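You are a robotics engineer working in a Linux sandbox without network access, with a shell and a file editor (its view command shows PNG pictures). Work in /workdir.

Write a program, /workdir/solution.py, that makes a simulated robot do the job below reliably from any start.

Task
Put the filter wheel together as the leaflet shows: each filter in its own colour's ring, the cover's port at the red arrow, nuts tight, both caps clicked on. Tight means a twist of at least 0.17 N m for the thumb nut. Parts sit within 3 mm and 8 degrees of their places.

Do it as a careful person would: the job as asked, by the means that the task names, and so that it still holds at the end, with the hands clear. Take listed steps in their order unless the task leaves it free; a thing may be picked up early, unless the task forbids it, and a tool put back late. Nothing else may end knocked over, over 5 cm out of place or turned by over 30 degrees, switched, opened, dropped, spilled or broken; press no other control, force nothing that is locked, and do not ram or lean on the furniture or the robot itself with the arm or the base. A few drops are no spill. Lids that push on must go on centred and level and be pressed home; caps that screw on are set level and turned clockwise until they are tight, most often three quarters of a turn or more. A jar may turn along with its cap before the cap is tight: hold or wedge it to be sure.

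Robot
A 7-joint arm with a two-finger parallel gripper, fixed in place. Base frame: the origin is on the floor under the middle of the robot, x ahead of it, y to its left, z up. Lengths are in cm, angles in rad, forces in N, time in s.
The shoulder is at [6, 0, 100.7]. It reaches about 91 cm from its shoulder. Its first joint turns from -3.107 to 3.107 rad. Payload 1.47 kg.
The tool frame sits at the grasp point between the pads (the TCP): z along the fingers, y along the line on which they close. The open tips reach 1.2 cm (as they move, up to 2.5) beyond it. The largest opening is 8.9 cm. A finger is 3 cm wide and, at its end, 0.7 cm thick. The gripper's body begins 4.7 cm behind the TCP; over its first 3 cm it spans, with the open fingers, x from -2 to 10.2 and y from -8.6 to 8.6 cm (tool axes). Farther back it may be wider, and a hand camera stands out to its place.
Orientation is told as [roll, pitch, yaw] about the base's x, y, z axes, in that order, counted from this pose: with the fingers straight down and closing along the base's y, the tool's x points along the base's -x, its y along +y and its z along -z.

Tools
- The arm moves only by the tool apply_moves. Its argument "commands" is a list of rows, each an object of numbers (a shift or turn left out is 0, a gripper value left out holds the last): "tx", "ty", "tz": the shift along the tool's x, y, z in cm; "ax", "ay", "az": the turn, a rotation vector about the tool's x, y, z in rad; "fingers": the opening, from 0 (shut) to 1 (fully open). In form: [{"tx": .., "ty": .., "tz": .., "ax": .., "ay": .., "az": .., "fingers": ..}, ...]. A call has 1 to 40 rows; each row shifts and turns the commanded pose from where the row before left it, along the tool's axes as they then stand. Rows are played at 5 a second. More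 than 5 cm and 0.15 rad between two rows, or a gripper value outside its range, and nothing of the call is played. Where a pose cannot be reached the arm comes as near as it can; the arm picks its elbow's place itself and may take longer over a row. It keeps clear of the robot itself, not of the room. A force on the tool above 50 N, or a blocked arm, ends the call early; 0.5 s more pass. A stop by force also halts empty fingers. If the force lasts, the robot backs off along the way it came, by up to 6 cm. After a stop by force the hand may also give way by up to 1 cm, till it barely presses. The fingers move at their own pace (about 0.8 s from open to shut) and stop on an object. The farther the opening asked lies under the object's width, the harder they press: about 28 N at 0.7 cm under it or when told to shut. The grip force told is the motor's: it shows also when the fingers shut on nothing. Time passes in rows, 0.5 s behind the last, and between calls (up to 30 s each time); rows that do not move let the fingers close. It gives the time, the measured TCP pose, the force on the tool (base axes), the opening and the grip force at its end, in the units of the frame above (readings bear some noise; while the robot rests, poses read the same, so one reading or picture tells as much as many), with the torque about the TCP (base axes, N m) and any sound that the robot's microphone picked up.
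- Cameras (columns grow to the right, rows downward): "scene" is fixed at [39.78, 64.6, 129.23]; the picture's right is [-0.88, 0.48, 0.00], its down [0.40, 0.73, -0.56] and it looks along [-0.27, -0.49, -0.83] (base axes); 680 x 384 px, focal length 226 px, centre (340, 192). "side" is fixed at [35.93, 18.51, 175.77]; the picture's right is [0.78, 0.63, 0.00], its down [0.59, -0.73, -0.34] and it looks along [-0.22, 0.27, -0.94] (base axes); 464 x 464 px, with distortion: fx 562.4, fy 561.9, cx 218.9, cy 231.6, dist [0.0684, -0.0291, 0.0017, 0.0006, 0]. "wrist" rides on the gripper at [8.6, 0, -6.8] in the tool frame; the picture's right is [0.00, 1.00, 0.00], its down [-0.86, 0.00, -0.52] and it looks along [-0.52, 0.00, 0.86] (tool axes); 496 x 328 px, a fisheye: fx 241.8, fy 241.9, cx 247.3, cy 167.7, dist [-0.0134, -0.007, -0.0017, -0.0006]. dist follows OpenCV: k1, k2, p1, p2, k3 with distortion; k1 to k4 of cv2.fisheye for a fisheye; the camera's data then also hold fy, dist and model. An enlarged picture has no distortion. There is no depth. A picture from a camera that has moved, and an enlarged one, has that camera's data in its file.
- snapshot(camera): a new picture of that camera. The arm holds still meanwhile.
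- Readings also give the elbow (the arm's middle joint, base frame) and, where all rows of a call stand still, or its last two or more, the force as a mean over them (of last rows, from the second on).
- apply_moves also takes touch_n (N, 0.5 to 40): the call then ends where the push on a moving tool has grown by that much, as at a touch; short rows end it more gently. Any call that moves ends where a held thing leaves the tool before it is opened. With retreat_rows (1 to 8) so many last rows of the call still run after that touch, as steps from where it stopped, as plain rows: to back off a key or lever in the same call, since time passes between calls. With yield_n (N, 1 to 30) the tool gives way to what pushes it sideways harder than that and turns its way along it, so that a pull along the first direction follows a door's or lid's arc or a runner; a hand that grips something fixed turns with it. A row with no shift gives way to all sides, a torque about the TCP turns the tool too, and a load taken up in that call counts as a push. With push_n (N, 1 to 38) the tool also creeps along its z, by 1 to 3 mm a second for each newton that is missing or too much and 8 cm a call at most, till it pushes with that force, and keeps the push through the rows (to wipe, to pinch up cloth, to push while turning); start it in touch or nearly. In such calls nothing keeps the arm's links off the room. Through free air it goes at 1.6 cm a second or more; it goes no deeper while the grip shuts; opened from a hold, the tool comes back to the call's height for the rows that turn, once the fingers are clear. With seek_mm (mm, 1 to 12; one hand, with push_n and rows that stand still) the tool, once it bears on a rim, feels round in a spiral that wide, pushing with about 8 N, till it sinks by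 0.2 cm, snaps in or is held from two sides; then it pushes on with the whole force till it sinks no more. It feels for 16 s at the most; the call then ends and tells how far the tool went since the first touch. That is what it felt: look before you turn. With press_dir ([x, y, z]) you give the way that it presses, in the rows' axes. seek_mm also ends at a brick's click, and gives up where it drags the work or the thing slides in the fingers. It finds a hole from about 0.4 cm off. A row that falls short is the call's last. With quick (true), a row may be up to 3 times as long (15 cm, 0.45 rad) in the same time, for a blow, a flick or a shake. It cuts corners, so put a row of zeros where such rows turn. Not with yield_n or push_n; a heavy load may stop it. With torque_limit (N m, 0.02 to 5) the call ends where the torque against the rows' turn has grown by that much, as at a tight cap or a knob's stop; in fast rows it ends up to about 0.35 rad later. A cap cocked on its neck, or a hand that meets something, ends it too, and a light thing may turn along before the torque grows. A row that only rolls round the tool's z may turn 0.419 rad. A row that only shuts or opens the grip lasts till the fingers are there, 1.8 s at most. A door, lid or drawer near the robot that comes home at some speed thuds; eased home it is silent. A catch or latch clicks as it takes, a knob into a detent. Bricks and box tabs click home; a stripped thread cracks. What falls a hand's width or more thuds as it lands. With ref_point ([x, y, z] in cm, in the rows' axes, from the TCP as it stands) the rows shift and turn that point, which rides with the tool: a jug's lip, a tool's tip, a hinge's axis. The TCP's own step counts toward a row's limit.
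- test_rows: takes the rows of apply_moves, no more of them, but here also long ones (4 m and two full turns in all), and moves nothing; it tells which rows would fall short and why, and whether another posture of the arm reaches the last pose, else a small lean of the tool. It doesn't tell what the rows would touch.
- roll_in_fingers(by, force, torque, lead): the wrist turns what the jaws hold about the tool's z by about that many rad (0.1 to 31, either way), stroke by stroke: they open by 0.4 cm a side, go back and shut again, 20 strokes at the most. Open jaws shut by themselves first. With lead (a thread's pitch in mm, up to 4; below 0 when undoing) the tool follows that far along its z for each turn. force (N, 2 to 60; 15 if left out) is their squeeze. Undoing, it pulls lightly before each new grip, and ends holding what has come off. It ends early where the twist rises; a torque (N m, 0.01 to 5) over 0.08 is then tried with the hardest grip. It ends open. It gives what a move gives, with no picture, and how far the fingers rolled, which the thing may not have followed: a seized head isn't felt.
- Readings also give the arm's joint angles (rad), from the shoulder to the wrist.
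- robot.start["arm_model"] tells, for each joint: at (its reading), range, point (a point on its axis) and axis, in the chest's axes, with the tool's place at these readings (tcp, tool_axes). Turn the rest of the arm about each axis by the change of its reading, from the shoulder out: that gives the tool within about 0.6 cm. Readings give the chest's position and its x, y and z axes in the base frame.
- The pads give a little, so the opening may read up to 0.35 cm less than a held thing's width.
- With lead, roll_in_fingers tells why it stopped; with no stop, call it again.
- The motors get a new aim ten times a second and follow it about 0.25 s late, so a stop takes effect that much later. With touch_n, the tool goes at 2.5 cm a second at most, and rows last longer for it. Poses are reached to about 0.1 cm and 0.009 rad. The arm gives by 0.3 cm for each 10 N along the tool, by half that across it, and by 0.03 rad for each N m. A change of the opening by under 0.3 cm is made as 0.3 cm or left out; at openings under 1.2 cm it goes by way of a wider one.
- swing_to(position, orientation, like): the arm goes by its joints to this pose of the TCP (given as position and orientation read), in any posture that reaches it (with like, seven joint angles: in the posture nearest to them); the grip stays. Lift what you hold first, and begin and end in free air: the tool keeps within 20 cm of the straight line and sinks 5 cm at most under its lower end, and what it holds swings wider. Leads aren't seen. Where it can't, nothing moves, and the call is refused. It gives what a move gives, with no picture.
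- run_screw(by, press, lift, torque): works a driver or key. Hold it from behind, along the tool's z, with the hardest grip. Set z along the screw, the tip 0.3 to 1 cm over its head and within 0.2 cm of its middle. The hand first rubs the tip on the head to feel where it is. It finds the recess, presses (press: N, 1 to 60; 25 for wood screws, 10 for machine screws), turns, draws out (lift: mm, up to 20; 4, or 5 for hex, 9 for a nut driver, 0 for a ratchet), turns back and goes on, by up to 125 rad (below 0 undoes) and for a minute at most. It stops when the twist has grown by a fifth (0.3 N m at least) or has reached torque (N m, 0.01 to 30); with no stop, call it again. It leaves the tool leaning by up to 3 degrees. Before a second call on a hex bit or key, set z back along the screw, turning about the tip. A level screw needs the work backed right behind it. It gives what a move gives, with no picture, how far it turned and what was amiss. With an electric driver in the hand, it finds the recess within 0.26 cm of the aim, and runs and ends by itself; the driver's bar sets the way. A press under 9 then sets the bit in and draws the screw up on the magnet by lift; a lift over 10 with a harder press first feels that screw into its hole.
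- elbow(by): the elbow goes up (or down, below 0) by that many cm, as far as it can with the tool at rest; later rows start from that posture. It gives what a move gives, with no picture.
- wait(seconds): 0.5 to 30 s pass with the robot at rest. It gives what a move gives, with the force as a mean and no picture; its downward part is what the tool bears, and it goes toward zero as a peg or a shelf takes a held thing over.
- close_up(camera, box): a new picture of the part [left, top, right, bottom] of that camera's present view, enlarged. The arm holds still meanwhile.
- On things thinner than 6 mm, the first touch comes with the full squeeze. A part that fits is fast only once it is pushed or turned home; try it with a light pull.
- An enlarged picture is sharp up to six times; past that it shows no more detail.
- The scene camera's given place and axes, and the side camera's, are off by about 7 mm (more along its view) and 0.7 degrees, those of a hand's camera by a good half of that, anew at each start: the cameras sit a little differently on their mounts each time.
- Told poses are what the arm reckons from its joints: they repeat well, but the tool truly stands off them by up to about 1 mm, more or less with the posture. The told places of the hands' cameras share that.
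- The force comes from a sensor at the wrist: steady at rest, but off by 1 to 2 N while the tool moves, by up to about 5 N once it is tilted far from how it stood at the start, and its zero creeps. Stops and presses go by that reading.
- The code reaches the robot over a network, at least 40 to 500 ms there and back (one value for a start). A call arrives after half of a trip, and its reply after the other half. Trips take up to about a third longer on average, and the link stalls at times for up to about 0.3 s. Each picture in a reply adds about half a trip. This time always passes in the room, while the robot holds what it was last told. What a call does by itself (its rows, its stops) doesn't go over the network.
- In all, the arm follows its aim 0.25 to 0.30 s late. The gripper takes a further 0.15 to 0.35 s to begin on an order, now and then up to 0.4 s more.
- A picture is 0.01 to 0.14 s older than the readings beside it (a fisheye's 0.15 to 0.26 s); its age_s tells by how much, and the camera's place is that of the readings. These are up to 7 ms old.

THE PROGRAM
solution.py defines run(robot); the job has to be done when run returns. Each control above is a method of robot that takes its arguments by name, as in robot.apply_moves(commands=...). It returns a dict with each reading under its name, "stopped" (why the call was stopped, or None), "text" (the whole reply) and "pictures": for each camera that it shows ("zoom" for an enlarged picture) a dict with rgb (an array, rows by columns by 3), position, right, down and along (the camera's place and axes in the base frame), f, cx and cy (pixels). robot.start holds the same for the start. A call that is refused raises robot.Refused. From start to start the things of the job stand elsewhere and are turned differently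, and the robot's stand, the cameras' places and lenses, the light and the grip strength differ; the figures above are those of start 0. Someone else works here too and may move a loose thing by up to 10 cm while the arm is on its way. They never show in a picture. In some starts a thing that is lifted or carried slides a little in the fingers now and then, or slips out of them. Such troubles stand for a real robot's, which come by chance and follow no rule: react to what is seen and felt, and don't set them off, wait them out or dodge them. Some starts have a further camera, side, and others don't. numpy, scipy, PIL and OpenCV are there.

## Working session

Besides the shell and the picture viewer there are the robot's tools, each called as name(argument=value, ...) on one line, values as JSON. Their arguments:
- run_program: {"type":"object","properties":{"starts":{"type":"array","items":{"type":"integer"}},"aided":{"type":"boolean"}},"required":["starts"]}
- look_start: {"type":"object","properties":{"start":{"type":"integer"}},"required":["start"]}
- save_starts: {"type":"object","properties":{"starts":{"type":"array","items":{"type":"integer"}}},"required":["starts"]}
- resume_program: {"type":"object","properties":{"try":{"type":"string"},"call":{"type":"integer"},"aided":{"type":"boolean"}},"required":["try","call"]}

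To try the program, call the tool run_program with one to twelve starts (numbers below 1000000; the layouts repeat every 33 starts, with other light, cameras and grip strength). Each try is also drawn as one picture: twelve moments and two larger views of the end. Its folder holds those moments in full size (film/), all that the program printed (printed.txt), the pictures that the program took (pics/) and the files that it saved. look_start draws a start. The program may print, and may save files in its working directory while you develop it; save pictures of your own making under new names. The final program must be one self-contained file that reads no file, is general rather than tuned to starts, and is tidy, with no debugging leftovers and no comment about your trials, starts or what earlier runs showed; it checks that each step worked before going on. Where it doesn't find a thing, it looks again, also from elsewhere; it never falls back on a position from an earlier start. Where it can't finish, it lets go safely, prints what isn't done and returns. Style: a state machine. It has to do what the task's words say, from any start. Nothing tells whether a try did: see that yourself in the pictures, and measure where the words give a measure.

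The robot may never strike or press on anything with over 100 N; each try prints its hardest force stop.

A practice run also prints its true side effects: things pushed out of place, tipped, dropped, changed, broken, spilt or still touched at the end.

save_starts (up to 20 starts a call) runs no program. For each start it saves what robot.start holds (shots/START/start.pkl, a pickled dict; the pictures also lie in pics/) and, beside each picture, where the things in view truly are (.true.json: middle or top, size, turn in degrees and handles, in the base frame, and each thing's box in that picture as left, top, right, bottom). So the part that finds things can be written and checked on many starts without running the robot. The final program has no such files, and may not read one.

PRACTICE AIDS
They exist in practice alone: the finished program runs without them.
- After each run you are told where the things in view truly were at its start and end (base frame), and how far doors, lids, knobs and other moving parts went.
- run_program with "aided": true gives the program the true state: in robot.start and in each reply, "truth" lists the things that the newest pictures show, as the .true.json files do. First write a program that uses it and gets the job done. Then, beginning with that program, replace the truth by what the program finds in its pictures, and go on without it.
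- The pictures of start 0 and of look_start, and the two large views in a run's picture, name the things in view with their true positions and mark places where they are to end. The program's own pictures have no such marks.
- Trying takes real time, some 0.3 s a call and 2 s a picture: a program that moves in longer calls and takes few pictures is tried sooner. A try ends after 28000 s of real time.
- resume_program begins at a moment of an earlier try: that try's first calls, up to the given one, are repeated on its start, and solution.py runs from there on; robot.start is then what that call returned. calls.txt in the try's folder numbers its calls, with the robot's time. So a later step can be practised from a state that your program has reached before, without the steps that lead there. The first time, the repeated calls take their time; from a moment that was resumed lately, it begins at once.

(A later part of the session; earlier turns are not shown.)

```bash
cd /workdir; cat src/10_geometry* src/20_parts*
```

```text
import copy
import enum
import itertools

import cv2
import numpy as np
from scipy.optimize import linear_sum_assignment
from scipy.spatial.transform import Rotation

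UP = np.array([0.0, 0.0, 1.0])
FINGERS_DOWN = np.diag([-1.0, 1.0, -1.0])


# ------------------------------------------------------------------ geometry

def turn(vector):
    return cv2.Rodrigues(np.asarray(vector, float))[0]


def turn_of(matrix):
    return Rotation.from_matrix(matrix).as_rotvec()


def unit(v):
    return v / np.maximum(np.linalg.norm(v, axis=-1, keepdims=True), 1e-12)


def wrap(angle):
    return (angle + np.pi) % (2 * np.pi) - np.pi


def heading(angle):
    return np.stack([np.cos(angle), np.sin(angle), np.zeros_like(angle, float)], -1)


class Pose:
    """A place p and a turn R; `a @ b` chains poses and `a(points)` carries points out of a's frame."""

    def __init__(self, p=(0, 0, 0), R=None):
        self.p = np.array(p, float)
        self.R = np.eye(3) if R is None else np.array(R, float)

    def __call__(self, points):
        return np.asarray(points, float) @ self.R.T + self.p

    def __matmul__(self, other):
        return Pose(self(other.p), self.R @ other.R)

    @property
    def inv(self):
        return Pose(-self.p @ self.R, self.R.T)

    @property
    def yaw(self):
        return np.arctan2(self.R[1, 0], self.R[0, 0])

    @property
    def tilt(self):
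        return np.arccos(np.clip(self.R[2, 2], -1, 1))

    def shifted(self, by):
        return Pose(self.p + by, self.R)

    def raised(self, by):
        return self.shifted(by * UP)

    def at_height(self, z):
        return self.raised(z - self.p[2])


def upright(p, yaw=0.0):
    return Pose(p, turn(yaw * UP))


def hand_down(p, yaw):
    """The tool at p with its fingers straight down; the camera then stands out towards yaw + pi."""
    return Pose(p, turn(yaw * UP) @ FINGERS_DOWN)


def hand_yaw(tool):
    return np.arctan2(-tool.R[0, 1], tool.R[1, 1])


class Cylinder:
    """An upright solid in a part's frame."""

    def __init__(self, radius, low, high, x=0.0, y=0.0):
        self.radius, self.low, self.high, self.xy = radius, low, high, np.array([x, y])

    def distance(self, points):
        side = np.linalg.norm(points[..., :2] - self.xy, axis=-1) - self.radius
        ends = np.maximum(self.low - points[..., 2], points[..., 2] - self.high)
        return np.where(np.minimum(side, ends) > 0, np.hypot(side, ends), np.maximum(side, ends))

    def hides(self, points, eye, margin):
        ray, start = eye - points, points[:, :2] - self.xy
        a, b = (np.array([[self.low - margin], [self.high + margin]]) - points[:, 2]) / (ray[:, 2] + 1e-9)
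        first, last = np.clip(np.minimum(a, b), 0, 1), np.clip(np.maximum(a, b), 0, 1)
        nearest = np.clip(-(start * ray[:, :2]).sum(1) / ((ray[:, :2] ** 2).sum(1) + 1e-9), first, last)
        return (last > first) & (np.linalg.norm(start + nearest[:, None] * ray[:, :2], axis=1) < self.radius + margin)

    def outline(self):
        ring = self.radius * heading(np.linspace(0, 2 * np.pi, 24, endpoint=False))
        return np.concatenate([ring + [*self.xy, z] for z in (self.low, self.high)])


class Box:
    """A solid with its faces square to its frame's axes."""

    def __init__(self, corner, opposite):
        self.low, self.high = np.minimum(corner, opposite), np.maximum(corner, opposite)

    def distance(self, points):
        out = np.maximum(self.low - points, points - self.high)
        return np.linalg.norm(np.maximum(out, 0), axis=-1) + np.minimum(out.max(-1), 0)

    def hides(self, points, eye, margin):
        ray = eye - points + 1e-9
        a, b = (self.low - margin - points) / ray, (self.high + margin - points) / ray
        return np.maximum(np.minimum(a, b).max(1), 0) < np.minimum(np.maximum(a, b).min(1), 1)

    def outline(self):
        steps = [np.linspace(a, b, n) for a, b, n in zip(self.low, self.high, (5, 5, 3))]
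        return np.array(list(itertools.product(*steps)))


class Placed:
    """A solid at a pose."""

    def __init__(self, solid, pose):
        self.solid, self.pose = solid, pose

    def distance(self, points):
        return self.solid.distance(self.pose.inv(points))

    def hides(self, points, eye, margin):
        return self.solid.hides(self.pose.inv(points), self.pose.inv(eye), margin)

    def outline(self):
        return self.pose(self.solid.outline())


class Shape:
    """A part as the edges that a camera sees of it, and as solids that hide things or stand in the way.

    An edge point is a row of four vectors: its place, its tangent, the step to the other edge of its chamfer
    (the light decides which of the two shows), and for the foot of a wall the direction from which it is seen.
    """

    def __init__(self, *solids):
        self.solids, self.walls, self.rows = list(solids), [], np.zeros((0, 4, 3))

    @staticmethod
    def _rows(points, tangents, chamfer=0.0, outward=0.0):
        return np.stack(np.broadcast_arrays(points, tangents, chamfer, outward), 1)

    def rim(self, radius, z, x=0.0, y=0.0, foot=False, count=None, chamfer=(0.0, 0.0)):
        """A level circle; its chamfer goes so far outwards and upwards."""
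        count = count or int(np.clip(36 * radius, 16, 120))
        out = heading((np.arange(count) + 0.3) * 2 * np.pi / count)
        rows = self._rows(radius * out + [x, y, z], np.cross(UP, out), chamfer[0] * out + chamfer[1] * UP, out * foot)
        self.rows = np.concatenate([self.rows, rows])
        return self

    def line(self, a, b, count=20):
        a, b = np.array(a, float), np.array(b, float)
        points = a + np.linspace(0, 1, count + 2)[1:-1, None] * (b - a)
        self.rows = np.concatenate([self.rows, self._rows(points, unit(b - a))])
        return self

    def wall(self, radius, low, high, x=0.0, y=0.0, count=8):
        """The two outlines of an upright cylinder."""
        self.walls.append((radius, np.linspace(low, high, count + 2)[1:-1], np.array([x, y, 0.0])))
        return self

    def __add__(self, other):
        both = Shape(*self.solids, *other.solids)
        both.walls, both.rows = self.walls + other.walls, np.concatenate([self.rows, other.rows])
        return both

    def at(self, pose):
        """The shape moved to an upright pose."""
        moved = Shape(*(Placed(solid, pose) for solid in self.solids))
        moved.walls = [(radius, heights, pose(foot)) for radius, heights, foot in self.walls]
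        moved.rows = self.rows @ pose.R.T + np.outer((1, 0, 0, 0), pose.p)
        return moved

    @property
    def points(self):
        return self.rows[:, 0]

    def edges(self, eye):
        """The rows of the edge points seen from `eye` (in the part's frame)."""
        outward = self.rows[:, 3]
        rows = [self.rows[~outward.any(1) | ((unit(eye - self.points) * outward).sum(1) > 0.08)]]
        for radius, heights, foot in self.walls:
            to_eye = eye - foot
            away = np.hypot(*to_eye[:2])
            if away > radius + 0.2 * abs(to_eye[2]):
                for side in (-1, 1):
                    angle = np.arctan2(to_eye[1], to_eye[0]) + side * np.arccos(radius / away)
                    rows.append(self._rows(foot + radius * heading(angle) + heights[:, None] * UP, UP))
        rows = np.concatenate(rows)
        return rows[~self.hides(rows[:, 0], eye, -0.03)]

    def hides(self, points, eye, margin):
        hidden = np.zeros(len(points), bool)
        for solid in self.solids:
            hidden |= solid.hides(points, eye, margin)
        return hidden

    def distance(self, points):
        return np.min([solid.distance(points) for solid in self.solids], axis=0)

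    def outline(self):
        return np.concatenate([solid.outline() for solid in self.solids])


class Tent:
    """The standing leaflet: two leaves that lean together over its x axis."""

    HALF_WIDTH, HALF_DEPTH, HEIGHT = 21.0, 9.65, 26.5

    def distance(self, points):
        slope = unit(np.array([self.HEIGHT, self.HALF_DEPTH]))
        leaf = (np.abs(points[..., 1]) - self.HALF_DEPTH) * slope[0] + points[..., 2] * slope[1]
        leaf, end = np.maximum(leaf, points[..., 2] - self.HEIGHT), np.abs(points[..., 0]) - self.HALF_WIDTH
        return np.where(np.minimum(leaf, end) > 0, np.hypot(leaf, end), np.maximum(leaf, end))

    def hides(self, points, eye, margin):
        return (self.distance(points + np.linspace(0, 1, 12)[:, None, None] * (eye - points)) < margin).any(0)


# --------------------------------------------------------------------- parts
# Every part's frame has its origin in the middle of the face that it rests on.

BASE_TOP, PLATE_TOP, SHAFT_TOP, POST_TOP, STUD_TOP = 4.0, 4.4, 7.3, 7.9, 9.3
POST_X, PIN_RADIUS, RING_RADIUS = 8.5, 2.1, 4.5
DISC_TOP, HUB_TOP, POCKET_FLOOR = 0.74, 1.96, 0.22
COVER_TOP, PORT_TOP = 4.4, 6.2
PORT = np.array([0.0, -RING_RADIUS, 0.0])
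SIXTHS = np.arange(6) * np.pi / 3
RING_ANGLES = SIXTHS + np.pi / 6  # counted from the disc's pin hole


def stud_shape(x):
    return (Shape(Cylinder(0.3, POST_TOP, STUD_TOP - 0.1, x)).rim(0.2, STUD_TOP, x)
            .wall(0.3, STUD_TOP - 0.85, STUD_TOP - 0.1, x))


def shaft_shape():
    return (Shape(Cylinder(0.5, PLATE_TOP, SHAFT_TOP - 0.15)).rim(0.36, SHAFT_TOP, count=24)
            .rim(0.5, SHAFT_TOP - 0.14, count=24).wall(0.5, SHAFT_TOP - 0.85, SHAFT_TOP - 0.15))


def base_shape():
    shape = Shape(Box((-10, -8, 0), (10, 8, BASE_TOP - 0.25)))
    corners = [(10, 8), (-10, 8), (-10, -8), (10, -8)]
    for a, b in zip(corners, corners[1:] + corners[:1]):
        shape.line((*a, BASE_TOP - 0.2), (*b, BASE_TOP - 0.2), 30)
    shape.rim(2.48, PLATE_TOP, count=60).rim(1.5, BASE_TOP + 0.1, *PORT[:2])
    for x in (-POST_X, POST_X):
        post = Shape(Cylinder(0.7, BASE_TOP, POST_TOP, x)).rim(0.7, POST_TOP, x).wall(0.7, BASE_TOP, POST_TOP, x)
        shape = shape + post + stud_shape(x)
    return shape + shaft_shape().wall(0.5, PLATE_TOP, SHAFT_TOP - 0.9)


def disc_shape():
    shape = Shape(Cylinder(6.6, 0, DISC_TOP), Cylinder(1.2, DISC_TOP, HUB_TOP))
    for x, y, _ in RING_RADIUS * heading(RING_ANGLES):
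        shape.rim(1.96, DISC_TOP, x, y, count=40).rim(1.495, DISC_TOP, x, y, count=32)
    shape.rim(0.487, DISC_TOP, PIN_RADIUS).rim(0.28, DISC_TOP, PIN_RADIUS)
    return shape.rim(1.2, HUB_TOP).rim(0.535, HUB_TOP).rim(6.6, DISC_TOP, count=60)


def port_shape():
    x, y, top = *PORT[:2], PORT_TOP - 0.06
    shape = Shape(Cylinder(1.8, COVER_TOP, top, x, y)).rim(1.795, top, x, y, chamfer=(-0.06, 0.06))
    shape.rim(1.25, top, x, y, count=24, chamfer=(0.06, 0.06))
    return shape.rim(1.8, COVER_TOP + 0.02, x, y, foot=True).wall(1.8, COVER_TOP, top, x, y)


def cover_shape():
    shape = Shape(Cylinder(7.25, 0, COVER_TOP), Box((-9.7, -1.17, COVER_TOP - 0.4), (9.7, 1.17, COVER_TOP)))
    for side in (-1, 1):
        shape.rim(0.385, COVER_TOP, side * POST_X, count=24)
        ear = [(side * x, y, COVER_TOP) for x, y in ((7.3, -1.17), (9.7, -1.17), (9.7, 1.17), (7.3, 1.17))]
        for a, b in zip(ear, ear[1:]):
            shape.line(a, b, 8)
    return shape.rim(7.245, COVER_TOP) + port_shape()


def round_shape(radius, foot, top, chamfer, bore=None):
    shape = Shape(Cylinder(radius, foot, top - chamfer)).rim(radius, foot, foot=True, count=48).wall(radius, foot, top)
    shape.rim(radius, top - chamfer, count=48, chamfer=(-chamfer, chamfer))
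    return shape.rim(bore, top - chamfer, count=40, chamfer=(chamfer, chamfer)) if bore else shape


def leaflet_shape():
    shape, (x, y, z) = Shape(Tent()), (Tent.HALF_WIDTH, Tent.HALF_DEPTH, Tent.HEIGHT)
    return shape.line((-x, -y, 0), (x, -y, 0), 40).line((-x, -y, 0), (-x, 0, z)).line((x, -y, 0), (x, 0, z))


def tip_depth(opening):
    """How far the fingertips reach beyond the TCP; the fingers ride on a 5.5 cm parallelogram."""
    return np.sqrt(5.5 ** 2 - (opening / 2 - 0.894) ** 2) - 3.004


def finger_edges(opening):
    """The fingers' outlines as the hand's camera sees them, in the tool's frame."""
    half, tip, shape = opening / 2, tip_depth(opening), Shape()
    for side in (-1, 1):
        pad = [(x, side * half, tip - z) for x, z in ((1.1, 0.244), (-1.1, 0.244), (-1.4, 0.5), (-1.4, 3.0))]
        shape.line(pad[0], pad[1], 16).line(pad[2], pad[3], 16)
        shape.line((1.405, side * (half + 0.25), tip - 0.1), (1.405, side * (half + 0.6), tip - 0.1), 8)
        shoulder = [(1.156, side * (half + y), tip - z) for y, z in ((0.85, 1.544), (1.15, 1.544), (1.244, 1.7), (1.244, 2.7))]
        shape.line(shoulder[0], shoulder[1], 8).line(shoulder[2], shoulder[3], 10)
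    return shape


def hand_shape(opening):
    """The fingers as solids, in the tool's frame."""
    half, tip, solids = opening / 2, tip_depth(opening), []
    for side in (-1, 1):
        solids += [Box((-1.5, side * half, tip - 1.7), (1.5, side * (half + 0.7), tip)),
                   Box((-1.5, side * half, tip - 3.8), (1.5, side * (half + 1.3), tip - 1.6)),
                   Box((-1.9, side * half, -8), (1.9, side * (half + 3.2), tip - 3.7))]
    return Shape(*solids)


def hand_outline(opening):
    reach = max(6.0, opening / 2 + 4.2)
    body = [Box((-2, -reach, -10), (2, reach, -4.7)), Box((-4, -6, -19), (4, 6, -7.7)),
            Box((4, -2.5, -11), (11, 2.5, -4.7)), Cylinder(5.0, -30, -19)]
    return Shape(*hand_shape(opening).solids, *body).outline()


class Kind:
    """A sort of part: its shape, and the upright cylinder (width, middle) that the fingers take, down to `tips`."""

    def __init__(self, name, shape, width=0.0, tips=0.0, middle=(0, 0, 0), is_round=False):
        self.name, self.shape, self.width, self.is_round = name, shape, width, is_round
        self.grip = np.array(middle) + tips * UP
        self.outline = shape.outline()
        self.radius = np.linalg.norm(self.outline[:, :2], axis=1).max()
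        self.height = self.outline[:, 2].max()


BASE = Kind("base", base_shape())
DISC = Kind("filter disc", disc_shape(), 2.4, DISC_TOP + 0.15)
COVER = Kind("cover", cover_shape(), 3.6, COVER_TOP + 0.2, PORT)
FILTER = Kind("filter", round_shape(1.398, 0, 1.4, 0.05, 1.15), 2.8, 0.45, is_round=True)
SHAFT_CAP = Kind("shaft cap", round_shape(1.0, 0, 1.2, 0.1), 2.0, 0.2, is_round=True)
NUT = Kind("thumb nut", round_shape(1.179, 0.4, 1.4, 0, 0.33), 2.4, 0.25, is_round=True)
DUST_CAP = Kind("dust cap", round_shape(2.118, 0, 1.2, 0.1), 4.24, 0.2, is_round=True)
LEAFLET = leaflet_shape()
KIT = {BASE: 1, DISC: 1, COVER: 1, FILTER: 6, SHAFT_CAP: 1, NUT: 2, DUST_CAP: 1}
SMALL = [kind for kind in KIT if kind.is_round]
```

```bash
cd /workdir; cat src/30_vision*
```

```text
# -------------------------------------------------------------------- vision

SHARED_ERROR = 0.25  # neighbouring edge points err alike, so each counts only this much
EDGE_BIAS = 0.008  # cm; light and blur make a part look so much larger or smaller, and so nearer or farther


def camera_pose(picture):
    u, _, vt = np.linalg.svd(np.array([picture["right"], picture["down"], picture["along"]], float).T)
    return Pose(picture["position"], u @ vt)


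def to_pixels(lens, rays):
    """Directions in a camera's frame as pixels, for a pinhole or a fisheye."""
    off_axis = np.maximum(np.hypot(rays[..., 0], rays[..., 1]), 1e-9)
    if lens.get("model") == "fisheye":
        angle = np.arctan2(off_axis, rays[..., 2])
        spread = angle * np.polyval([*lens["dist"][::-1], 1], np.minimum(angle, 1.5) ** 2) / off_axis
    else:
        spread = 1 / np.maximum(rays[..., 2], 1e-3)
    return rays[..., :2] * spread[..., None] * [lens["f"], lens.get("fy", lens["f"])] + [lens["cx"], lens["cy"]]


def to_rays(lens, pixels):
    flat = (pixels - [lens["cx"], lens["cy"]]) / [lens["f"], lens.get("fy", lens["f"])]
    if lens.get("model") != "fisheye":
        return unit(np.c_[flat, np.ones(len(flat))])
    angle = bent = np.linalg.norm(flat, axis=1)
    for _ in range(4):
        angle = bent / np.polyval([*lens["dist"][::-1], 1], angle ** 2)
    return np.c_[unit(flat) * np.sin(angle)[:, None], np.cos(angle)]


class View:
    """A picture of the hand's camera, the tool's pose at that moment, and what is known to block the sight."""

    def __init__(self, picture, tool, mount, blockers):
        self.lens, self.tool, self.mount, self.blockers = picture, tool, mount, blockers
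        self.image = cv2.GaussianBlur(picture["rgb"].astype(np.float32), (0, 0), 1.0)
        self.size = np.array(self.image.shape[1::-1])

    @property
    def camera(self):
        return self.tool @ self.mount

    def behind(self, blockers):
        """The same view, with more things in the way."""
        view = copy.copy(self)
        view.blockers = self.blockers + list(blockers)
        return view

    def pixels(self, points):
        return to_pixels(self.lens, self.camera.inv(points))

    def sees(self, points):
        pixels = self.pixels(points)
        seen = ((pixels > 3) & (pixels < self.size - 4)).all(1) & (unit(self.camera.inv(points))[:, 2] > 0.55)
        for shape, pose in self.blockers:
            seen &= ~shape.hides(pose.inv(points), pose.inv(self.camera.p), 0.05)
        return seen

    def sample(self, pixels):
        grid = pixels.astype(np.float32)
        return cv2.remap(self.image, grid[..., 0], grid[..., 1], cv2.INTER_CUBIC, borderMode=cv2.BORDER_REPLICATE)

    def colours(self, points):
        """The colours of those points that are in sight."""
        points = points[self.sees(points)]
        return self.sample(self.pixels(points[None]))[0] if len(points) else np.zeros((0, 3))

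    def match(self, shape, pose, reach):
        """Seeks the shape's edges within `reach` cm of where `pose` puts them.

        Gives the points that were matched (part's frame), for each the normal of the plane through the camera
        and the edge found (camera's frame), their weights, and how many points were in sight.
        """
        rows = shape.edges(pose.inv(self.camera.p))
        own, tangents, chamfers, _ = rows[self.sees(pose(rows[:, 0]))].transpose(1, 0, 2)
        if len(own) < 3:
            return np.zeros((0, 3)), np.zeros((0, 3)), np.zeros(0), 0
        pixels = self.pixels(pose(own))
        along = unit(self.pixels(pose(own + 0.01 * tangents)) - pixels)
        across = along[:, ::-1] * [-1, 1]
        grain = np.median(np.linalg.norm(pose(own) - self.camera.p, axis=1)) / self.lens["f"]
        span = int(np.clip(reach / grain, 3, 40))
        steps = np.arange(-span - 1.5, span + 1.6, 0.5)
        lines = pixels[:, None] + steps[:, None] * across[:, None]
        profile = sum(self.sample(lines + side * along[:, None]) for side in (-2, 0, 2)) / 3
        slope = np.linalg.norm(profile[:, 4:] - profile[:, :-4], axis=2) / 2
        before, here, after, steps = slope[:, :-2], slope[:, 1:-1], slope[:, 2:], steps[3:-3]
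        merit = np.sqrt(here) * np.exp(-0.5 * (steps / (0.8 * span)) ** 2) * ((here >= before) & (here > after))
        best = np.arange(len(own)), merit.argmax(1)
        shift = 0.25 * (before[best] - after[best]) / np.minimum(before[best] - 2 * here[best] + after[best], -1e-6)
        found = pixels + (steps[best[1]] + np.clip(shift, -0.5, 0.5))[:, None] * across
        normals = unit(np.cross(to_rays(self.lens, found), to_rays(self.lens, found + along)))
        off = [np.abs(self.misses(points, normals, pose)[0]) for points in (own, own + chamfers)]
        own = own + chamfers * (off[1] < off[0])[:, None]
        good = (merit[best] > 0) & (here[best] > 1.2)
        weights = here[best] ** 2 / (here[best] ** 2 + 6) / np.hypot(0.008, 0.3 * grain) ** 2
        return own[good], normals[good], weights[good], len(own)

    def misses(self, own, normals, pose):
        """How far each matched point lies off its edge (cm), and the direction in which that is measured."""
        normals = normals @ self.camera.R.T
        return ((pose(own) - self.camera.p) * normals).sum(1), normals

    def plan(self, centre, span, grain):
        """The picture laid onto the level plane through `centre`, `span` cm each way, and where that is in sight."""
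        steps = np.arange(-round(span / grain), round(span / grain) + 1) * grain
        points = centre + np.stack([*np.meshgrid(steps, steps), np.zeros((len(steps),) * 2)], -1)
        shrink = grain * self.lens["f"] / np.linalg.norm(centre - self.camera.p)
        image = cv2.GaussianBlur(self.image, (0, 0), 0.5 * shrink) if shrink > 2 else self.image
        pixels = self.pixels(points).astype(np.float32)
        flat = cv2.remap(image, pixels[..., 0], pixels[..., 1], cv2.INTER_LINEAR, borderMode=cv2.BORDER_REPLICATE)
        coarse = points[::2, ::2]
        seen = self.sees(coarse.reshape(-1, 3)).reshape(coarse.shape[:2]).repeat(2, 0).repeat(2, 1)
        return flat, seen[:len(steps), :len(steps)]

    def edge_plan(self, centre, span, grain):
        """The plan's edge directions as two maps: the cosine and the sine of the doubled angle."""
        flat, seen = self.plan(centre, span, grain)
        dx, dy = (cv2.Sobel(flat, cv2.CV_32F, *order, scale=1 / 8) for order in ((1, 0), (0, 1)))
        xx, yy, xy = (dx * dx).sum(2), (dy * dy).sum(2), (dx * dy).sum(2)
        gain = seen / (xx + yy + (0.04 * flat.mean(2) + 1) ** 2)
        return np.dstack([(yy - xx) * gain, -2 * xy * gain]).astype(np.float32)


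class Fit:
    """A fitted pose, the share of the shape's edges that the pictures bear out, and how many were in sight."""

    def __init__(self, pose, support, count):
        self.pose, self.support, self.count = pose, support, count


def fit(views, shape, pose, slack, reaches=(0.3, 0.2, 0.12, 0.07, 0.05), prior=None, frame=np.eye(3)):
    """Moves a shape onto the edges in the views.

    `slack` tells how far it may stray from `prior` (or the first pose): three shifts and three turns in `frame`.
    """
    prior = prior or pose
    axes = np.kron(np.eye(2), frame)
    stiffness = axes @ np.diag(1 / np.square(np.maximum(slack, 1e-5))) @ axes.T
    for reach in reaches:
        matches = [(view, *view.match(shape, pose, reach)) for view in views]
        for _ in range(4):
            normal = stiffness.copy()
            push = stiffness @ np.r_[prior.p - pose.p, turn_of(prior.R @ pose.R.T)]
            for view, own, normals, weights, _ in matches:
                miss, direction = view.misses(own, normals, pose)
                weights = SHARED_ERROR * weights / (1 + miss ** 2 / ((0.25 * reach) ** 2 + 1 / weights))
                slopes = np.c_[direction, np.cross(own @ pose.R.T, direction)]
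                weighted = slopes.T * weights
                if len(own) > 1:
                    swell = (direction * ((own - own.mean(0)) @ pose.R.T)).sum(1) * EDGE_BIAS / np.linalg.norm(own.std(0))
                    weighted -= np.outer(weighted @ swell, weights * swell) / (1 + weights @ swell ** 2)
                normal += weighted @ slopes
                push -= weighted @ miss
            step = np.linalg.solve(normal, push)
            pose = Pose(pose.p + step[:3], turn(step[3:]) @ pose.R)
    borne_out = count = 0
    for view in views:
        own, normals, _, seen = view.match(shape, pose, 0.15)
        grain = np.linalg.norm(pose.p - view.camera.p) / view.lens["f"]
        borne_out += np.sum(np.abs(view.misses(own, normals, pose)[0]) < max(0.035, 0.9 * grain))
        count += seen
    return Fit(pose, borne_out / max(count, 20), count)


def best_fit(views, shape, starts, slack, **options):
    return max((fit(views, shape, start, slack, **options) for start in starts), key=lambda result: result.support)


def peaks(scores, centre, grain, most):
    """The best places in a stack of score maps around `centre`, as (score, place, index of the map)."""
    best, which = np.max(scores, 0), np.argmax(scores, 0)
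    found = []
    for _ in range(most):
        row, column = np.unravel_index(best.argmax(), best.shape)
        offset = np.array([column - best.shape[1] // 2, row - best.shape[0] // 2, 0]) * grain
        found.append((float(best[row, column]), centre + offset, which[row, column]))
        cv2.circle(best, (int(column), int(row)), int(1.8 / grain), -9.0, -1)
    return found


def locate(view, shapes, centre, span, grain, most=1):
    """Searches `span` cm around `centre` for the level edges of any of the shapes; gives peaks."""
    edges = [shape.rows[~shape.rows[:, 3].any(1), :2] for shape in shapes]
    half = int(max(np.abs(rows[:, 0, :2]).max() for rows in edges) / grain) + 2
    heights = np.concatenate(edges)[:, 0, 2]
    bands = [np.round(rows[:, 0, 2] - heights.min()) for rows in edges]
    plans = {band: view.edge_plan(centre + heights[np.concatenate(bands) == band].mean() * UP, span + half * grain, grain)
             for band in np.unique(np.concatenate(bands))}
    scores = []
    for rows, levels in zip(edges, bands):
        column, row = (np.round(rows[:, 0, :2] / grain).astype(int) + half).T
        angles = 2 * np.arctan2(rows[:, 1, 1], rows[:, 1, 0])
        scores.append(0)
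        for band in np.unique(levels):
            stencil = np.zeros((2 * half + 1, 2 * half + 1, 2), np.float32)
            np.add.at(stencil, (row, column), heading(angles)[:, :2] * (levels == band)[:, None] / len(rows))
            scores[-1] += cv2.matchTemplate(plans[band], stencil, cv2.TM_CCORR)
    return peaks(scores, centre, grain, most)


def tint(colours):
    """Colours without their brightness: the direction tells the hue and the length the saturation."""
    red, green, blue = np.moveaxis(np.asarray(colours, float), -1, 0)
    return np.stack([red - (green + blue) / 2, 0.87 * (green - blue)], -1) / (np.max(colours, -1)[..., None] + 8)


def own_tint(colours):
    """The tint of a painted face, taken from the spots that glare has washed out least."""
    tints = tint(colours)
    strength = np.linalg.norm(tints, axis=1)
    return np.median(tints[strength >= np.median(strength)], axis=0)


def locate_leaflet(views, centre, bench_tint, paper_tint):
    """Seeks the leaflet's foot: bare bench before it and beside its ends, paper behind it. Gives (score, pose)."""
    grain, half, span = 0.5, 54, 55
    bare = []
    for view in views:
        flat, seen = view.plan(centre, span + half * grain, grain)
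        to_paper, to_bench = (np.linalg.norm(tint(flat) - other, axis=2) for other in (paper_tint, bench_tint))
        bare.append(np.where(seen, np.clip(2 * (to_paper - to_bench) / np.linalg.norm(paper_tint - bench_tint), -1, 1), -9))
    bare = np.max(bare, 0)
    bare = np.where(bare < -1, 0, bare).astype(np.float32)
    steps = np.arange(-half, half + 1) * grain
    cells, yaws, scores = np.stack([*np.meshgrid(steps, steps), np.zeros((len(steps),) * 2)], -1), np.radians(np.arange(0, 360, 2)), []
    for yaw in yaws:
        x, y, _ = np.moveaxis(upright((0, 0, 0), -yaw)(cells), -1, 0)
        beyond = np.abs(x) - Tent.HALF_WIDTH
        zones = (beyond < 0) & (y < 0) & (y > -3), (beyond < 0) & (y > 0) & (y < 3), (beyond > 0) & (beyond < 3) & (np.abs(y - 1) < 1)
        stencil = sum(sign * zone / zone.sum() for sign, zone in zip((1, -1, 0.6), zones))
        scores.append(cv2.matchTemplate(bare, stencil.astype(np.float32), cv2.TM_CCORR))
    score, place, index = peaks(scores, centre, grain, 1)[0]
    return score, upright(place, yaws[index]) @ Pose((0, Tent.HALF_DEPTH, 0))


def calibrate_on_fingers(view, opening):
    """Shifts the camera's mount (in place) so that the fingers stand where the view shows them."""
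    view.blockers, mount = [], view.mount
    starts = [view.tool @ Pose(mount.R @ shift) for shift in itertools.product((-0.5, 0, 0.5), (-0.5, 0, 0.5), (-1, 0, 1))]
    best = best_fit([view], finger_edges(opening), starts, (0.8, 0.8, 0.8, 0, 0, 0), reaches=(0.4, 0.25, 0.12, 0.05), prior=view.tool)
    if best.support > 0.7:
        mount.p = mount.p - view.tool.inv(best.pose.p)
    return best.support > 0.7


def calibrate_on_part(views, shape, pose):
    """Corrects the camera's mount (in place) from views of one resting part; gives the part's fit.

    The wrist turns between the views, which shows its axis. The fingertips' height is kept as it was found before.
    """
    mount = views[0].mount
    first, tips = Pose(mount.p, mount.R), 1.5 * UP
    fits = [fit([view], shape, pose, (1, 1, 1, 0.02, 0.02, 0.1), (0.5, 0.35, 0.2, 0.1)) for view in views]
    views, poses = ([item for item, result in zip(items, fits) if result.support > 0.6]
                    for items in (views, [result.pose for result in fits]))
    slack = np.r_[50, 50, 50, 0.004, 0.004, 5, 0.05, 0.05, 0.002, [0.01] * 3]
    arm_error = np.diag(1 / np.square([0.01] * 3 + [0.0004] * 3))
    for reach in (0.1, 0.07, 0.05):
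        matches = [view.match(shape, start, reach) for view, start in zip(views, poses)]
        for _ in range(4):
            change = mount @ first.inv
            normal = np.diag(1 / slack ** 2)
            push = normal @ np.r_[0, 0, 0, np.cross(pose.R[:, 2], UP), tips - change(tips), -turn_of(change.R)]
            for view, start, (own, normals, weights, _) in zip(views, poses, matches):
                weights = weights / (1 + view.misses(own, normals, start)[0] ** 2 * weights) * SHARED_ERROR
                miss, direction = view.misses(own, normals, pose)
                camera = np.c_[direction @ view.tool.R, np.cross(pose(own) - view.tool(tips), direction) @ view.tool.R]
                slopes = np.c_[direction, np.cross(own @ pose.R.T, direction), -camera]
                weighted = camera.T * weights
                shared = np.diag(weights) - weighted.T @ np.linalg.solve(weighted @ camera + arm_error, weighted)
                normal += slopes.T @ shared @ slopes
                push -= slopes.T @ shared @ miss
            step = np.linalg.solve(normal, push)
            pose = Pose(pose.p + step[:3], turn(step[3:6]) @ pose.R)
            before = [view.camera for view in views]
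            mount.p, mount.R = tips + step[6:9] + turn(step[9:]) @ (mount.p - tips), turn(step[9:]) @ mount.R
            poses = [view.camera @ old.inv @ start for view, old, start in zip(views, before, poses)]
        poses = [fit([view], shape, start, (1, 1, 1, 0.05, 0.05, 0.05), (reach,)).pose for view, start in zip(views, poses)]
    return fit(views, shape, pose, (1, 1, 1, 0.004, 0.004, 0.1), (0.07,))
```

```bash
cd /workdir; cat src/40_arm* src/50_bench*
```

```text
# ----------------------------------------------------------------------- arm

class Trouble(Exception):
    """A step did not work out."""


class Arm:
    """Moves the tool between poses in the base frame, and keeps the arm's last reading."""

    FULL_OPENING = 8.9
    SWIVEL = 0.5  # keeps the elbow away from the robot's mast

    def __init__(self, robot):
        self.robot, self.reading, self.model = robot, robot.start, robot.start["arm_model"]
        self.chest = Pose(robot.start["chest position"], np.array(robot.start["chest axes"]).T)
        self.shoulder = self.chest(self.model["point"][1])
        self.aim = self.tool
        self.asked_opening = self.opening

    @property
    def tool(self):
        return Pose(self.reading["position"],
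                    Rotation.from_euler("xyz", self.reading["orientation"]).as_matrix() @ FINGERS_DOWN)

    @property
    def opening(self):
        return self.reading["grip_width"]

    @property
    def force(self):
        return np.array(self.reading.get("mean force", self.reading["wrist_force"]))

    def bearing(self, point):
        return np.arctan2(point[1] - self.shoulder[1], point[0] - self.shoulder[0])

    def reach(self, point):
        return np.linalg.norm((point - self.shoulder)[:2])

    def point(self, reach, bearing, z):
        return np.r_[self.shoulder[:2], z] + reach * heading(bearing)

    def within(self, point, reach):
        return self.point(min(self.reach(point), reach), self.bearing(point), point[2])

    def forward(self, joints):
        """The tool's pose, and the elbow's swivel: how far it hangs to the right of the line to the wrist."""
        link, points = self.chest, []
        for point, axis, angle in zip(self.model["point"], self.model["axis"], joints - self.model["at"]):
            points.append(link(point))
            spin = turn(angle * unit(np.array(axis)))
            link = link @ Pose(point - spin @ point, spin)
        right = unit(np.cross(points[5] - points[1], UP))
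        above = np.cross(right, unit(points[5] - points[1]))
        elbow = points[3] - points[1]
        return link @ Pose(self.model["tcp"], np.array(self.model["tool_axes"]).T), np.arctan2(elbow @ right, elbow @ above)

    def posture(self, pose, swivel):
        """Joint angles for a pose with the elbow at that swivel; the last one may lie beyond its range."""
        def error(joints):
            tool, now = self.forward(joints)
            return np.r_[(pose.p - tool.p) / 30, turn_of(pose.R @ tool.R.T), swivel - now]

        bearing = self.bearing(pose.p)
        joints = np.array([bearing - 0.5, 0.3, 0.6, 2.0, -0.2, 1.1, wrap(bearing - hand_yaw(pose) - np.pi)])
        for _ in range(25):
            miss = error(joints)
            if np.abs(miss).max() < 2e-3:
                break
            slopes = np.array([(miss - error(joints + 1e-4 * axis)) / 1e-4 for axis in np.eye(7)]).T
            joints = joints + np.clip(np.linalg.solve(slopes.T @ slopes + 1e-3 * np.eye(7), slopes.T @ miss), -0.3, 0.3)
        return joints

    def roll_free_yaw(self, point):
        """The hand's yaw at which the last joint stands in the middle of its range, with the tool at `point`."""
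        yaw = self.bearing(point) - np.pi
        return yaw + self.posture(hand_down(self.within(point, 65.0), yaw), self.SWIVEL)[6]

    def between(self, start, end, step, spin):
        """Poses from start to end, on an arc round the shoulder; the hand turns the way that its last joint allows."""
        a, b = hand_yaw(start), hand_yaw(end)
        twist = wrap(b - a)
        if abs(twist) > 0.3:
            middles = [self.roll_free_yaw(pose.p) for pose in (start, end)]
            twist = wrap(middles[1] - middles[0]) + wrap(b - middles[1]) - wrap(a - middles[0])
        lean = turn_of(turn(-twist * UP) @ end.R @ start.R.T)
        first, last = (np.array([self.reach(pose.p), self.bearing(pose.p), pose.p[2]]) for pose in (start, end))
        length = np.linalg.norm((last - first) * [1, max(first[0], last[0]), 1])
        count = int(max(1, np.ceil(length / step), np.ceil((abs(twist) + np.linalg.norm(lean)) / spin)))
        return [Pose(self.point(*first + t * (last - first)), turn(t * twist * UP) @ turn(t * lean) @ start.R)
                for t in np.arange(1, count + 1) / count]

    def path(self, targets, step=4.0, spin=0.14, start=None):
        poses = [start or self.aim]
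        for target in targets:
            poses += self.between(poses[-1], target, step, spin)
        return poses

    @staticmethod
    def rows(poses):
        steps = [a.inv @ b for a, b in zip(poses, poses[1:])]
        return [dict(zip(("tx", "ty", "tz", "ax", "ay", "az"), map(float, [*s.p, *turn_of(s.R)]))) for s in steps]

    def can_reach(self, *targets):
        poses = self.path(targets, step=15.0, spin=0.8)
        return "would fall short" not in self.robot.test_rows(commands=self.rows(poses[:41]))

    def note(self, reading, poses=()):
        """Keeps a reading, and the pose that the arm is now told to hold; True if it went through all the poses."""
        self.reading = reading
        complete = bool(poses) and not reading["stopped"] and "out of reach" not in reading["text"]
        self.aim = poses[-1] if complete else self.tool
        if poses and "on the row's line" in reading["text"]:
            self.aim.R = min(poses, key=lambda pose: np.linalg.norm(pose.p - self.aim.p)).R
        return complete

    def move(self, *targets, opening=None, step=4.0, still=0, **options):
        """Goes through the targets; False if a touch, a force or the arm's reach ended that early."""
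        poses = self.path(targets, step)
        poses += [poses[-1]] * still
        for first in range(0, len(poses) - 1, 40):
            rows = self.rows(poses[first:first + 41])
            if opening is not None:
                self.asked_opening = opening
                rows[0]["fingers"] = float(opening / self.FULL_OPENING)
            if not self.note(self.robot.apply_moves(commands=rows, **options), poses[first:first + 41]):
                return False
        return True

    def go(self, *targets, within=0.16, **options):
        """A move through free air that ends at rest, `within` cm of the last target by the arm's own reading."""
        for _ in range(3):
            if not self.move(*targets, still=3, **options):
                raise Trouble("the arm did not get there: " + str(self.reading["stopped"] or "out of reach"))
            off = self.tool.p - self.aim.p
            askew = np.linalg.norm(turn_of(self.aim.R.T @ self.tool.R)) > 0.012
            if np.linalg.norm(off[:2]) < within and abs(off[2]) < 0.16 and not askew:
                break
            self.aim, targets = Pose(self.tool.p, self.tool.R if askew else self.aim.R), targets[-1:]

    def set_fingers(self, opening):
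        self.asked_opening = opening
        self.note(self.robot.apply_moves(commands=[{"fingers": float(opening / self.FULL_OPENING)}, {"tz": 0.0}]), [self.aim])

    def swing(self, pose):
        """Goes by the joints into the working posture; False if there is no way."""
        orientation = Rotation.from_matrix(pose.R @ FINGERS_DOWN).as_euler("xyz")
        like = np.clip(self.posture(pose, self.SWIVEL), *np.array(self.model["range"]).T)
        try:
            return self.note(self.robot.swing_to(position=pose.p.tolist(), orientation=orientation.tolist(), like=like.tolist()), [pose])
        except self.robot.Refused:
            return False


class Camera:
    """Takes views with the hand's camera."""

    def __init__(self, arm):
        self.arm, self.lens = arm, arm.robot.start["pictures"]["wrist"]
        self.told = arm.tool.inv @ camera_pose(self.lens)
        self.mount = Pose(self.told.p, self.told.R)

    def _view(self, picture):
        tool = Pose(self.arm.tool.p, camera_pose(picture).R @ self.told.R.T)
        return View(picture, tool, self.mount, [(hand_shape(self.arm.opening), tool)])

    def wide(self):
        return self._view(self.arm.robot.snapshot(camera="wrist")["pictures"]["wrist"])

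    def close(self, points):
        """An enlarged view that holds those points, as far as they lie in the camera's sight."""
        size = np.array(self.lens["rgb"].shape[1::-1])
        rays = (self.arm.tool @ self.mount).inv(points)
        pixels = np.clip(to_pixels(self.lens, rays), size / 2 - [190, size[1] / 2], size / 2 + [190, size[1] / 2])
        middle, half = (pixels.max(0) + pixels.min(0)) / 2, np.maximum(np.ptp(pixels, axis=0) / 2 + 4, 35)
        box = np.r_[np.maximum(middle - half, 0), np.minimum(middle + half, size)]
        return self._view(self.arm.robot.close_up(camera="wrist", box=[int(v) for v in box])["pictures"]["zoom"])

    def over(self, point, height, yaw):
        """The tool's pose at which the camera looks straight down on `point`."""
        axes = turn(yaw * UP) @ np.array([[0.0, 1, 0], [1, 0, 0], [0, 0, -1]])
        return Pose(point + height * UP, axes) @ self.mount.inv


# --------------------------------------------------------------------- bench

class Part:
    """A part of the kit, where it last rested, and whether it is taken to be there still."""

    def __init__(self, kind, pose, colour=None):
        self.kind, self.pose, self.colour = kind, pose, colour
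        self.there, self.mounted = True, False


class Bench:
    """What is known of the bench: its height, the parts, the leaflet, and the spots where things have stood."""

    def __init__(self):
        self.height, self.leaflet, self.parts, self.spots = None, None, [], []

    def all(self, kind):
        return [part for part in self.parts if part.kind is kind]

    def the(self, kind):
        return self.all(kind)[0]

    @property
    def known(self):
        return [part for part in self.parts if (self.the(BASE) if part.mounted else part).there]

    @property
    def mounted(self):
        return [part for part in self.parts if part.mounted]

    def lacks(self, kind):
        return sum(part.there for part in self.all(kind)) < KIT[kind]

    def obstacles(self, *without):
        things = [(part.kind.shape, part.pose) for part in self.known if part not in without]
        return things + ([(LEAFLET, self.leaflet)] if self.leaflet else [])

    def clearance(self, points, *without):
        """For each point, how far it is from the nearest thing."""
        room = np.full(points.shape[:-1], np.inf)
        for shape, pose in self.obstacles(*without):
            room = np.minimum(room, shape.distance(pose.inv(points)))
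        return room

    @property
    def top(self):
        """The height of the highest part."""
        return max([self.height + STUD_TOP] + [part.pose.p[2] + part.kind.height for part in self.parts])

    def assembly(self):
        """The base with all that is mounted on it, as it shows from above."""
        shape = sum((part.kind.shape.at(self.the(BASE).pose.inv @ part.pose) for part in self.mounted), BASE.shape + Shape())
        shape.rows = shape.rows[~shape.hides(shape.points, 100 * UP, -0.03)]
        return shape

    def note(self, kind, pose, colour=None):
        """Keeps a part that was seen: a new one, or one that has moved."""
        loose = [part for part in self.all(kind) if not part.mounted]
        if len(self.all(kind)) < KIT[kind]:
            self.parts.append(Part(kind, pose, colour))
            self.spots.append(pose.p)
        elif loose:
            self.move(min(loose, key=lambda part: np.linalg.norm(part.colour - colour) if kind is FILTER else part.there), pose)

    def move(self, part, pose):
        """Sets a part's pose; what is mounted goes along with the base."""
        for other in self.mounted if part.kind is BASE else ():
            other.pose = pose @ part.pose.inv @ other.pose
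        part.pose, part.there = pose, True

    def shift_assembly(self, by):
        self.move(self.the(BASE), self.the(BASE).pose.shifted(by * [1, 1, 0]))


class Scout:
    """Finds things with the hand's camera, and takes the hand across the bench without touching them."""

    LOOKOUT_RISE = 17.0  # of the camera, above the shoulder
    HEADROOM = 2.5  # above the highest part, for the empty hand
    CARRY_HEIGHT, CARRY_MARGIN = 2.0, 1.2  # of a load, above the bench and from other things

    def __init__(self, arm, camera, bench):
        self.arm, self.camera, self.bench = arm, camera, bench
        self.first_bearing = arm.bearing(arm.tool.p)

    # ---- moving about

    def cruise_height(self, load=None):
        """The tool's height at which the fingers, or the points of its load, pass over every part."""
        hang = 2.5 if load is None else max(2.5, load[:, 2].max())
        return self.bench.top + self.HEADROOM + hang

    def detour(self, start, goal, outline):
        """Waypoints from start to goal that keep `outline` (tool's frame) off the leaflet."""
        if self.bench.leaflet is None:
            return [start, goal]
        inner = self.arm.point(42.0, (self.arm.bearing(start.p) + self.arm.bearing(goal.p)) / 2, max(start.p[2], goal.p[2]))
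        ways = [[], [Pose(start.p, goal.R)], [Pose(goal.p, start.R)], [Pose(inner, start.R), Pose(inner, goal.R)]]

        def room(poses):
            return LEAFLET.distance(self.bench.leaflet.inv(np.concatenate([pose(outline) for pose in poses]))).min()

        enough = min(3.0, room([start, goal]) - 0.1)
        return [start, *max(ways, key=lambda way: min(enough, room(self.arm.path([*way, goal], 5.0, 0.3, start)))), goal]

    def route(self, goal, load=None, start=None):
        """Waypoints to `goal`: up, across, and no further down than the cruise height."""
        ends = (pose.at_height(max(pose.p[2], self.cruise_height(load))) for pose in (start or self.arm.aim, goal))
        return self.detour(*ends, hand_outline(6.0) if load is None else np.r_[hand_outline(6.0), load])

    def low_route(self, goal, load):
        """Waypoints that carry a load close above the bench, rising only over what is in the way."""
        outline, start = np.r_[hand_outline(self.arm.opening), load], self.arm.aim
        floor = self.bench.height + self.CARRY_HEIGHT - (load @ start.R.T)[:, 2].min()
        heights = np.arange(floor, self.cruise_height(load), 0.5)
        first, *others = self.detour(start.at_height(floor), goal.at_height(floor), outline)
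        poses, needs = self.arm.path(others, 2.0, start=first), []
        for pose in poses:
            points = pose.at_height(0)(outline[outline[:, 2] > -8]) + heights[:, None, None] * UP
            needs.append(np.max(heights[self.bench.clearance(points).min(1) < self.CARRY_MARGIN] + 0.5, initial=floor))
        needs[0], needs[-1] = max(needs[0], start.p[2]), max(needs[-1], goal.p[2])
        hill = np.minimum(np.maximum.accumulate(needs), np.maximum.accumulate(needs[::-1])[::-1])
        index = np.arange(len(poses))
        ramps = (hill - 3.0 * np.maximum(np.abs(index[:, None] - index) - 1, 0)).max(1)
        return [pose.at_height(z) for pose, z in zip(poses, ramps)]

    def travel(self, goal, load=None, opening=None):
        self.arm.go(*self.route(goal, load), opening=opening)

    def take_posture(self):
        """High above the bench, swings the elbow to where it has room for all that follows."""
        arm, height = self.arm, self.arm.shoulder[2] + 6
        bearing = np.clip(arm.bearing(arm.tool.p), 0.0, 1.3)
        stage = hand_down(arm.point(46.0, bearing, height), bearing - np.pi)
        drawn_in = Pose(arm.within(arm.aim.p, 60.0), arm.aim.R)
        arm.move(drawn_in, drawn_in.at_height(max(height, arm.aim.p[2])), stage)
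        arm.swing(stage)

    def hover(self, point, height, yaws=(0.0,)):
        """Stands the tool over a point, at the first of the yaws (from the roll-free one) that can be reached."""
        point = self.arm.within(point + height * UP, 64.0)
        for attempt in range(2):
            for yaw in yaws:
                goal = hand_down(point, self.arm.roll_free_yaw(point) + yaw)
                if self.arm.can_reach(*self.route(goal)):
                    return self.travel(goal)
            if not attempt:
                self.take_posture()
        raise Trouble("the arm cannot get over that place")

    # ---- looking at one thing

    def fit_part(self, view, part, starts, slack, **options):
        return best_fit([view.behind(self.bench.obstacles(part))], part.kind.shape, starts, slack, **options)

    def confirm(self, part):
        """Takes a close look at where a part should rest and corrects its pose; False if it is not there."""
        pose, spin = part.pose, 0 if part.kind.is_round else 0.05
        view = self.camera.close(pose(part.kind.outline))
        for spread, enough in (((0.0,), 0.85), ((-0.4, 0.0, 0.4), 0.62)):
            starts = [pose.shifted([x, y, 0]) for x in spread for y in spread]
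            result = self.fit_part(view, part, starts, (1, 1, 0.02, 0, 0, spin), reaches=(0.35, 0.2, 0.12, 0.08, 0.05))
            if result.support > enough:
                self.bench.move(part, result.pose)
                return True
        part.there = False
        return False

    # ---- searching

    def find_height(self, view):
        """Seeks the disc at all distances from the camera, which gives the bench's height."""
        rings = Shape()
        rings.rows = DISC.shape.rows[DISC.shape.points[:, 2] == DISC_TOP]
        yaws = np.radians(np.arange(0, 60, 10))
        shapes = [rings.at(upright((0, 0, 0), yaw)) for yaw in yaws]
        score, place, index = max((locate(view, shapes, view.camera.p - drop * UP, 0.7 * drop, 0.007 * drop)[0]
                                   for drop in 28 * 1.06 ** np.arange(15)), key=lambda peak: peak[0])
        if score > 0.45:
            pose = fit([view], DISC.shape, upright(place, yaws[index]), (2, 2, 3, 0, 0, 0.2), (0.6, 0.4, 0.3, 0.2)).pose
            result = fit([self.camera.close(pose(DISC.outline))], DISC.shape, pose, (1, 1, 1, 0, 0, 0.1))
            if result.support > 0.65:
                self.bench.height = result.pose.p[2]
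                self.bench.note(DISC, result.pose)

    def find_large(self, view, kind):
        """Seeks the base, the disc or the cover; the disc's yaw comes out only to a sixth of a turn."""
        shape, yaws = kind.shape, np.radians(np.arange(0, 60 if kind is DISC else 360, 6))
        if kind is BASE and self.bench.all(BASE):
            shape, yaws = self.bench.assembly(), self.bench.the(BASE).pose.yaw + np.radians(np.arange(-78, 80, 6))
        shapes = [shape.at(upright((0, 0, 0), yaw)) for yaw in yaws]
        centre = np.r_[view.camera.p[:2], self.bench.height]
        for score, place, index in locate(view, shapes, centre, 0.75 * (view.camera.p[2] - centre[2]), 0.4, 3):
            rough = fit([view], shape, upright(place, yaws[index]), (1, 1, 0.2, 0, 0, 0.1), (0.8, 0.5, 0.3, 0.2))
            if score > 0.3 and rough.support > 0.4 and rough.count > 0.4 * len(shape.points):
                result = fit([self.camera.close(rough.pose(kind.outline))], shape, rough.pose, (1, 1, 0.2, 0, 0, 0.1))
                if result.support > 0.65:
                    return self.bench.note(kind, result.pose.at_height(centre[2]))

    def identify(self, place):
        """Takes a close look at something round, and keeps it if it is one of the small parts."""
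        view = self.camera.close(place + 3 * DUST_CAP.outline).behind(self.bench.obstacles())
        starts = [Pose(place + [x, y, 0]) for x, y in ((0, 0), (0.3, 0), (-0.3, 0), (0, 0.3), (0, -0.3))]
        fits = {kind: best_fit([view], kind.shape, starts, (1, 1, 0.05, 0, 0, 0), reaches=(0.3, 0.2, 0.1)) for kind in SMALL}
        kind = max(fits, key=lambda kind: fits[kind].support * fits[kind].count ** 0.25)
        pose = fits[kind].pose.at_height(place[2])
        face = pose(1.27 * heading(np.linspace(0, 2 * np.pi, 60)) + FILTER.height * UP)
        if fits[kind].support > 0.7 and view.sees(face).mean() > 0.8:
            self.bench.note(kind, pose, own_tint(view.colours(face)))

    def find_small(self, view):
        circles = [Shape().rim(kind.radius, 1.3, count=40) for kind in SMALL]
        centre = np.r_[view.camera.p[:2], self.bench.height]
        drop = view.camera.p[2] - centre[2]
        for score, place, _ in locate(view, circles, centre, 0.75 * drop, drop / 260, 24):
            if score > 0.5 and self.bench.clearance(place + 0.5 * UP) > 0.5 and any(map(self.bench.lacks, SMALL)):
                self.identify(place)

    def find_leaflet(self, views):
        base, ring = self.bench.the(BASE).pose, heading(np.linspace(0, 2 * np.pi, 60))
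        paper = np.concatenate([view.colours(base(7 * ring + BASE_TOP * UP)) for view in views])
        views = [view.behind(self.bench.obstacles()) for view in views]
        bench = np.concatenate([view.colours(base(14 * ring)) for view in views])
        score, pose = locate_leaflet(views, base.p, *(np.median(tint(colours), 0) for colours in (bench, paper)))
        if score > 1.95:
            result = fit(views, LEAFLET, pose, (1, 1, 0, 0, 0, 0.03), (0.8, 0.6, 0.4, 0.3))
            self.bench.leaflet = result.pose if result.support > 0.5 else None

    def take_stock(self, views):
        """Seeks whatever the kit still lacks in the last of the wide views, taken from where the hand stands."""
        for kind in (BASE, DISC, COVER):
            if self.bench.lacks(kind):
                self.find_large(views[-1].behind(self.bench.obstacles()), kind)
        if self.bench.leaflet is None and not self.bench.lacks(BASE):
            self.find_leaflet(views)
        if any(map(self.bench.lacks, SMALL)):
            self.find_small(views[-1].behind(self.bench.obstacles()))

    def survey(self):
        """Looks the bench over from high up, working outwards from what is known, until nothing is missing."""
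        bench, arm, views = self.bench, self.arm, []
        for sweep, reach in enumerate((52.0, 59.0, 42.0)):
            bearings = [b for b in self.first_bearing + np.radians(np.arange(-150, 151, 30) + 10 * sweep) if abs(b) < 2.1]
            left = list(bearings)
            while left and (any(map(bench.lacks, KIT)) or (bench.leaflet is None and len(views) < 6)):
                seen = [arm.bearing(spot) for spot in bench.spots]
                bearing = left.pop(int(np.argmin(np.abs(np.array(left) - np.mean(seen or [self.first_bearing])))))
                if len(seen) > 8 and np.abs(np.array(seen) - bearing).min() > 0.7:
                    continue
                lookout = self.camera.over(arm.point(reach, bearing, arm.shoulder[2]), self.LOOKOUT_RISE, bearing - np.pi / 2)
                way = Pose(arm.within(arm.aim.p, 60.0), arm.aim.R).at_height(max(arm.aim.p[2], lookout.p[2] - 4)), lookout
                if not arm.can_reach(*way):
                    continue
                arm.go(*way)
                views.append(self.camera.wide())
                if bench.height is None:
                    self.find_height(views[-1])
                    if bench.height is None:
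                        continue
                    left = [b for b in bearings if b != bearing]
                self.take_stock(views)
        return not any(map(bench.lacks, KIT))

    def seek_near(self, place):
        """Seeks what is missing around a place, from three sides, and then all over the bench."""
        for yaw in (0.0, 1.6, -1.6):
            self.hover(np.r_[place[:2], self.bench.height], 26.0, (yaw, 0.0))
            self.take_stock([self.camera.wide()])
            if not any(map(self.bench.lacks, KIT)):
                return True
        return self.survey()
```

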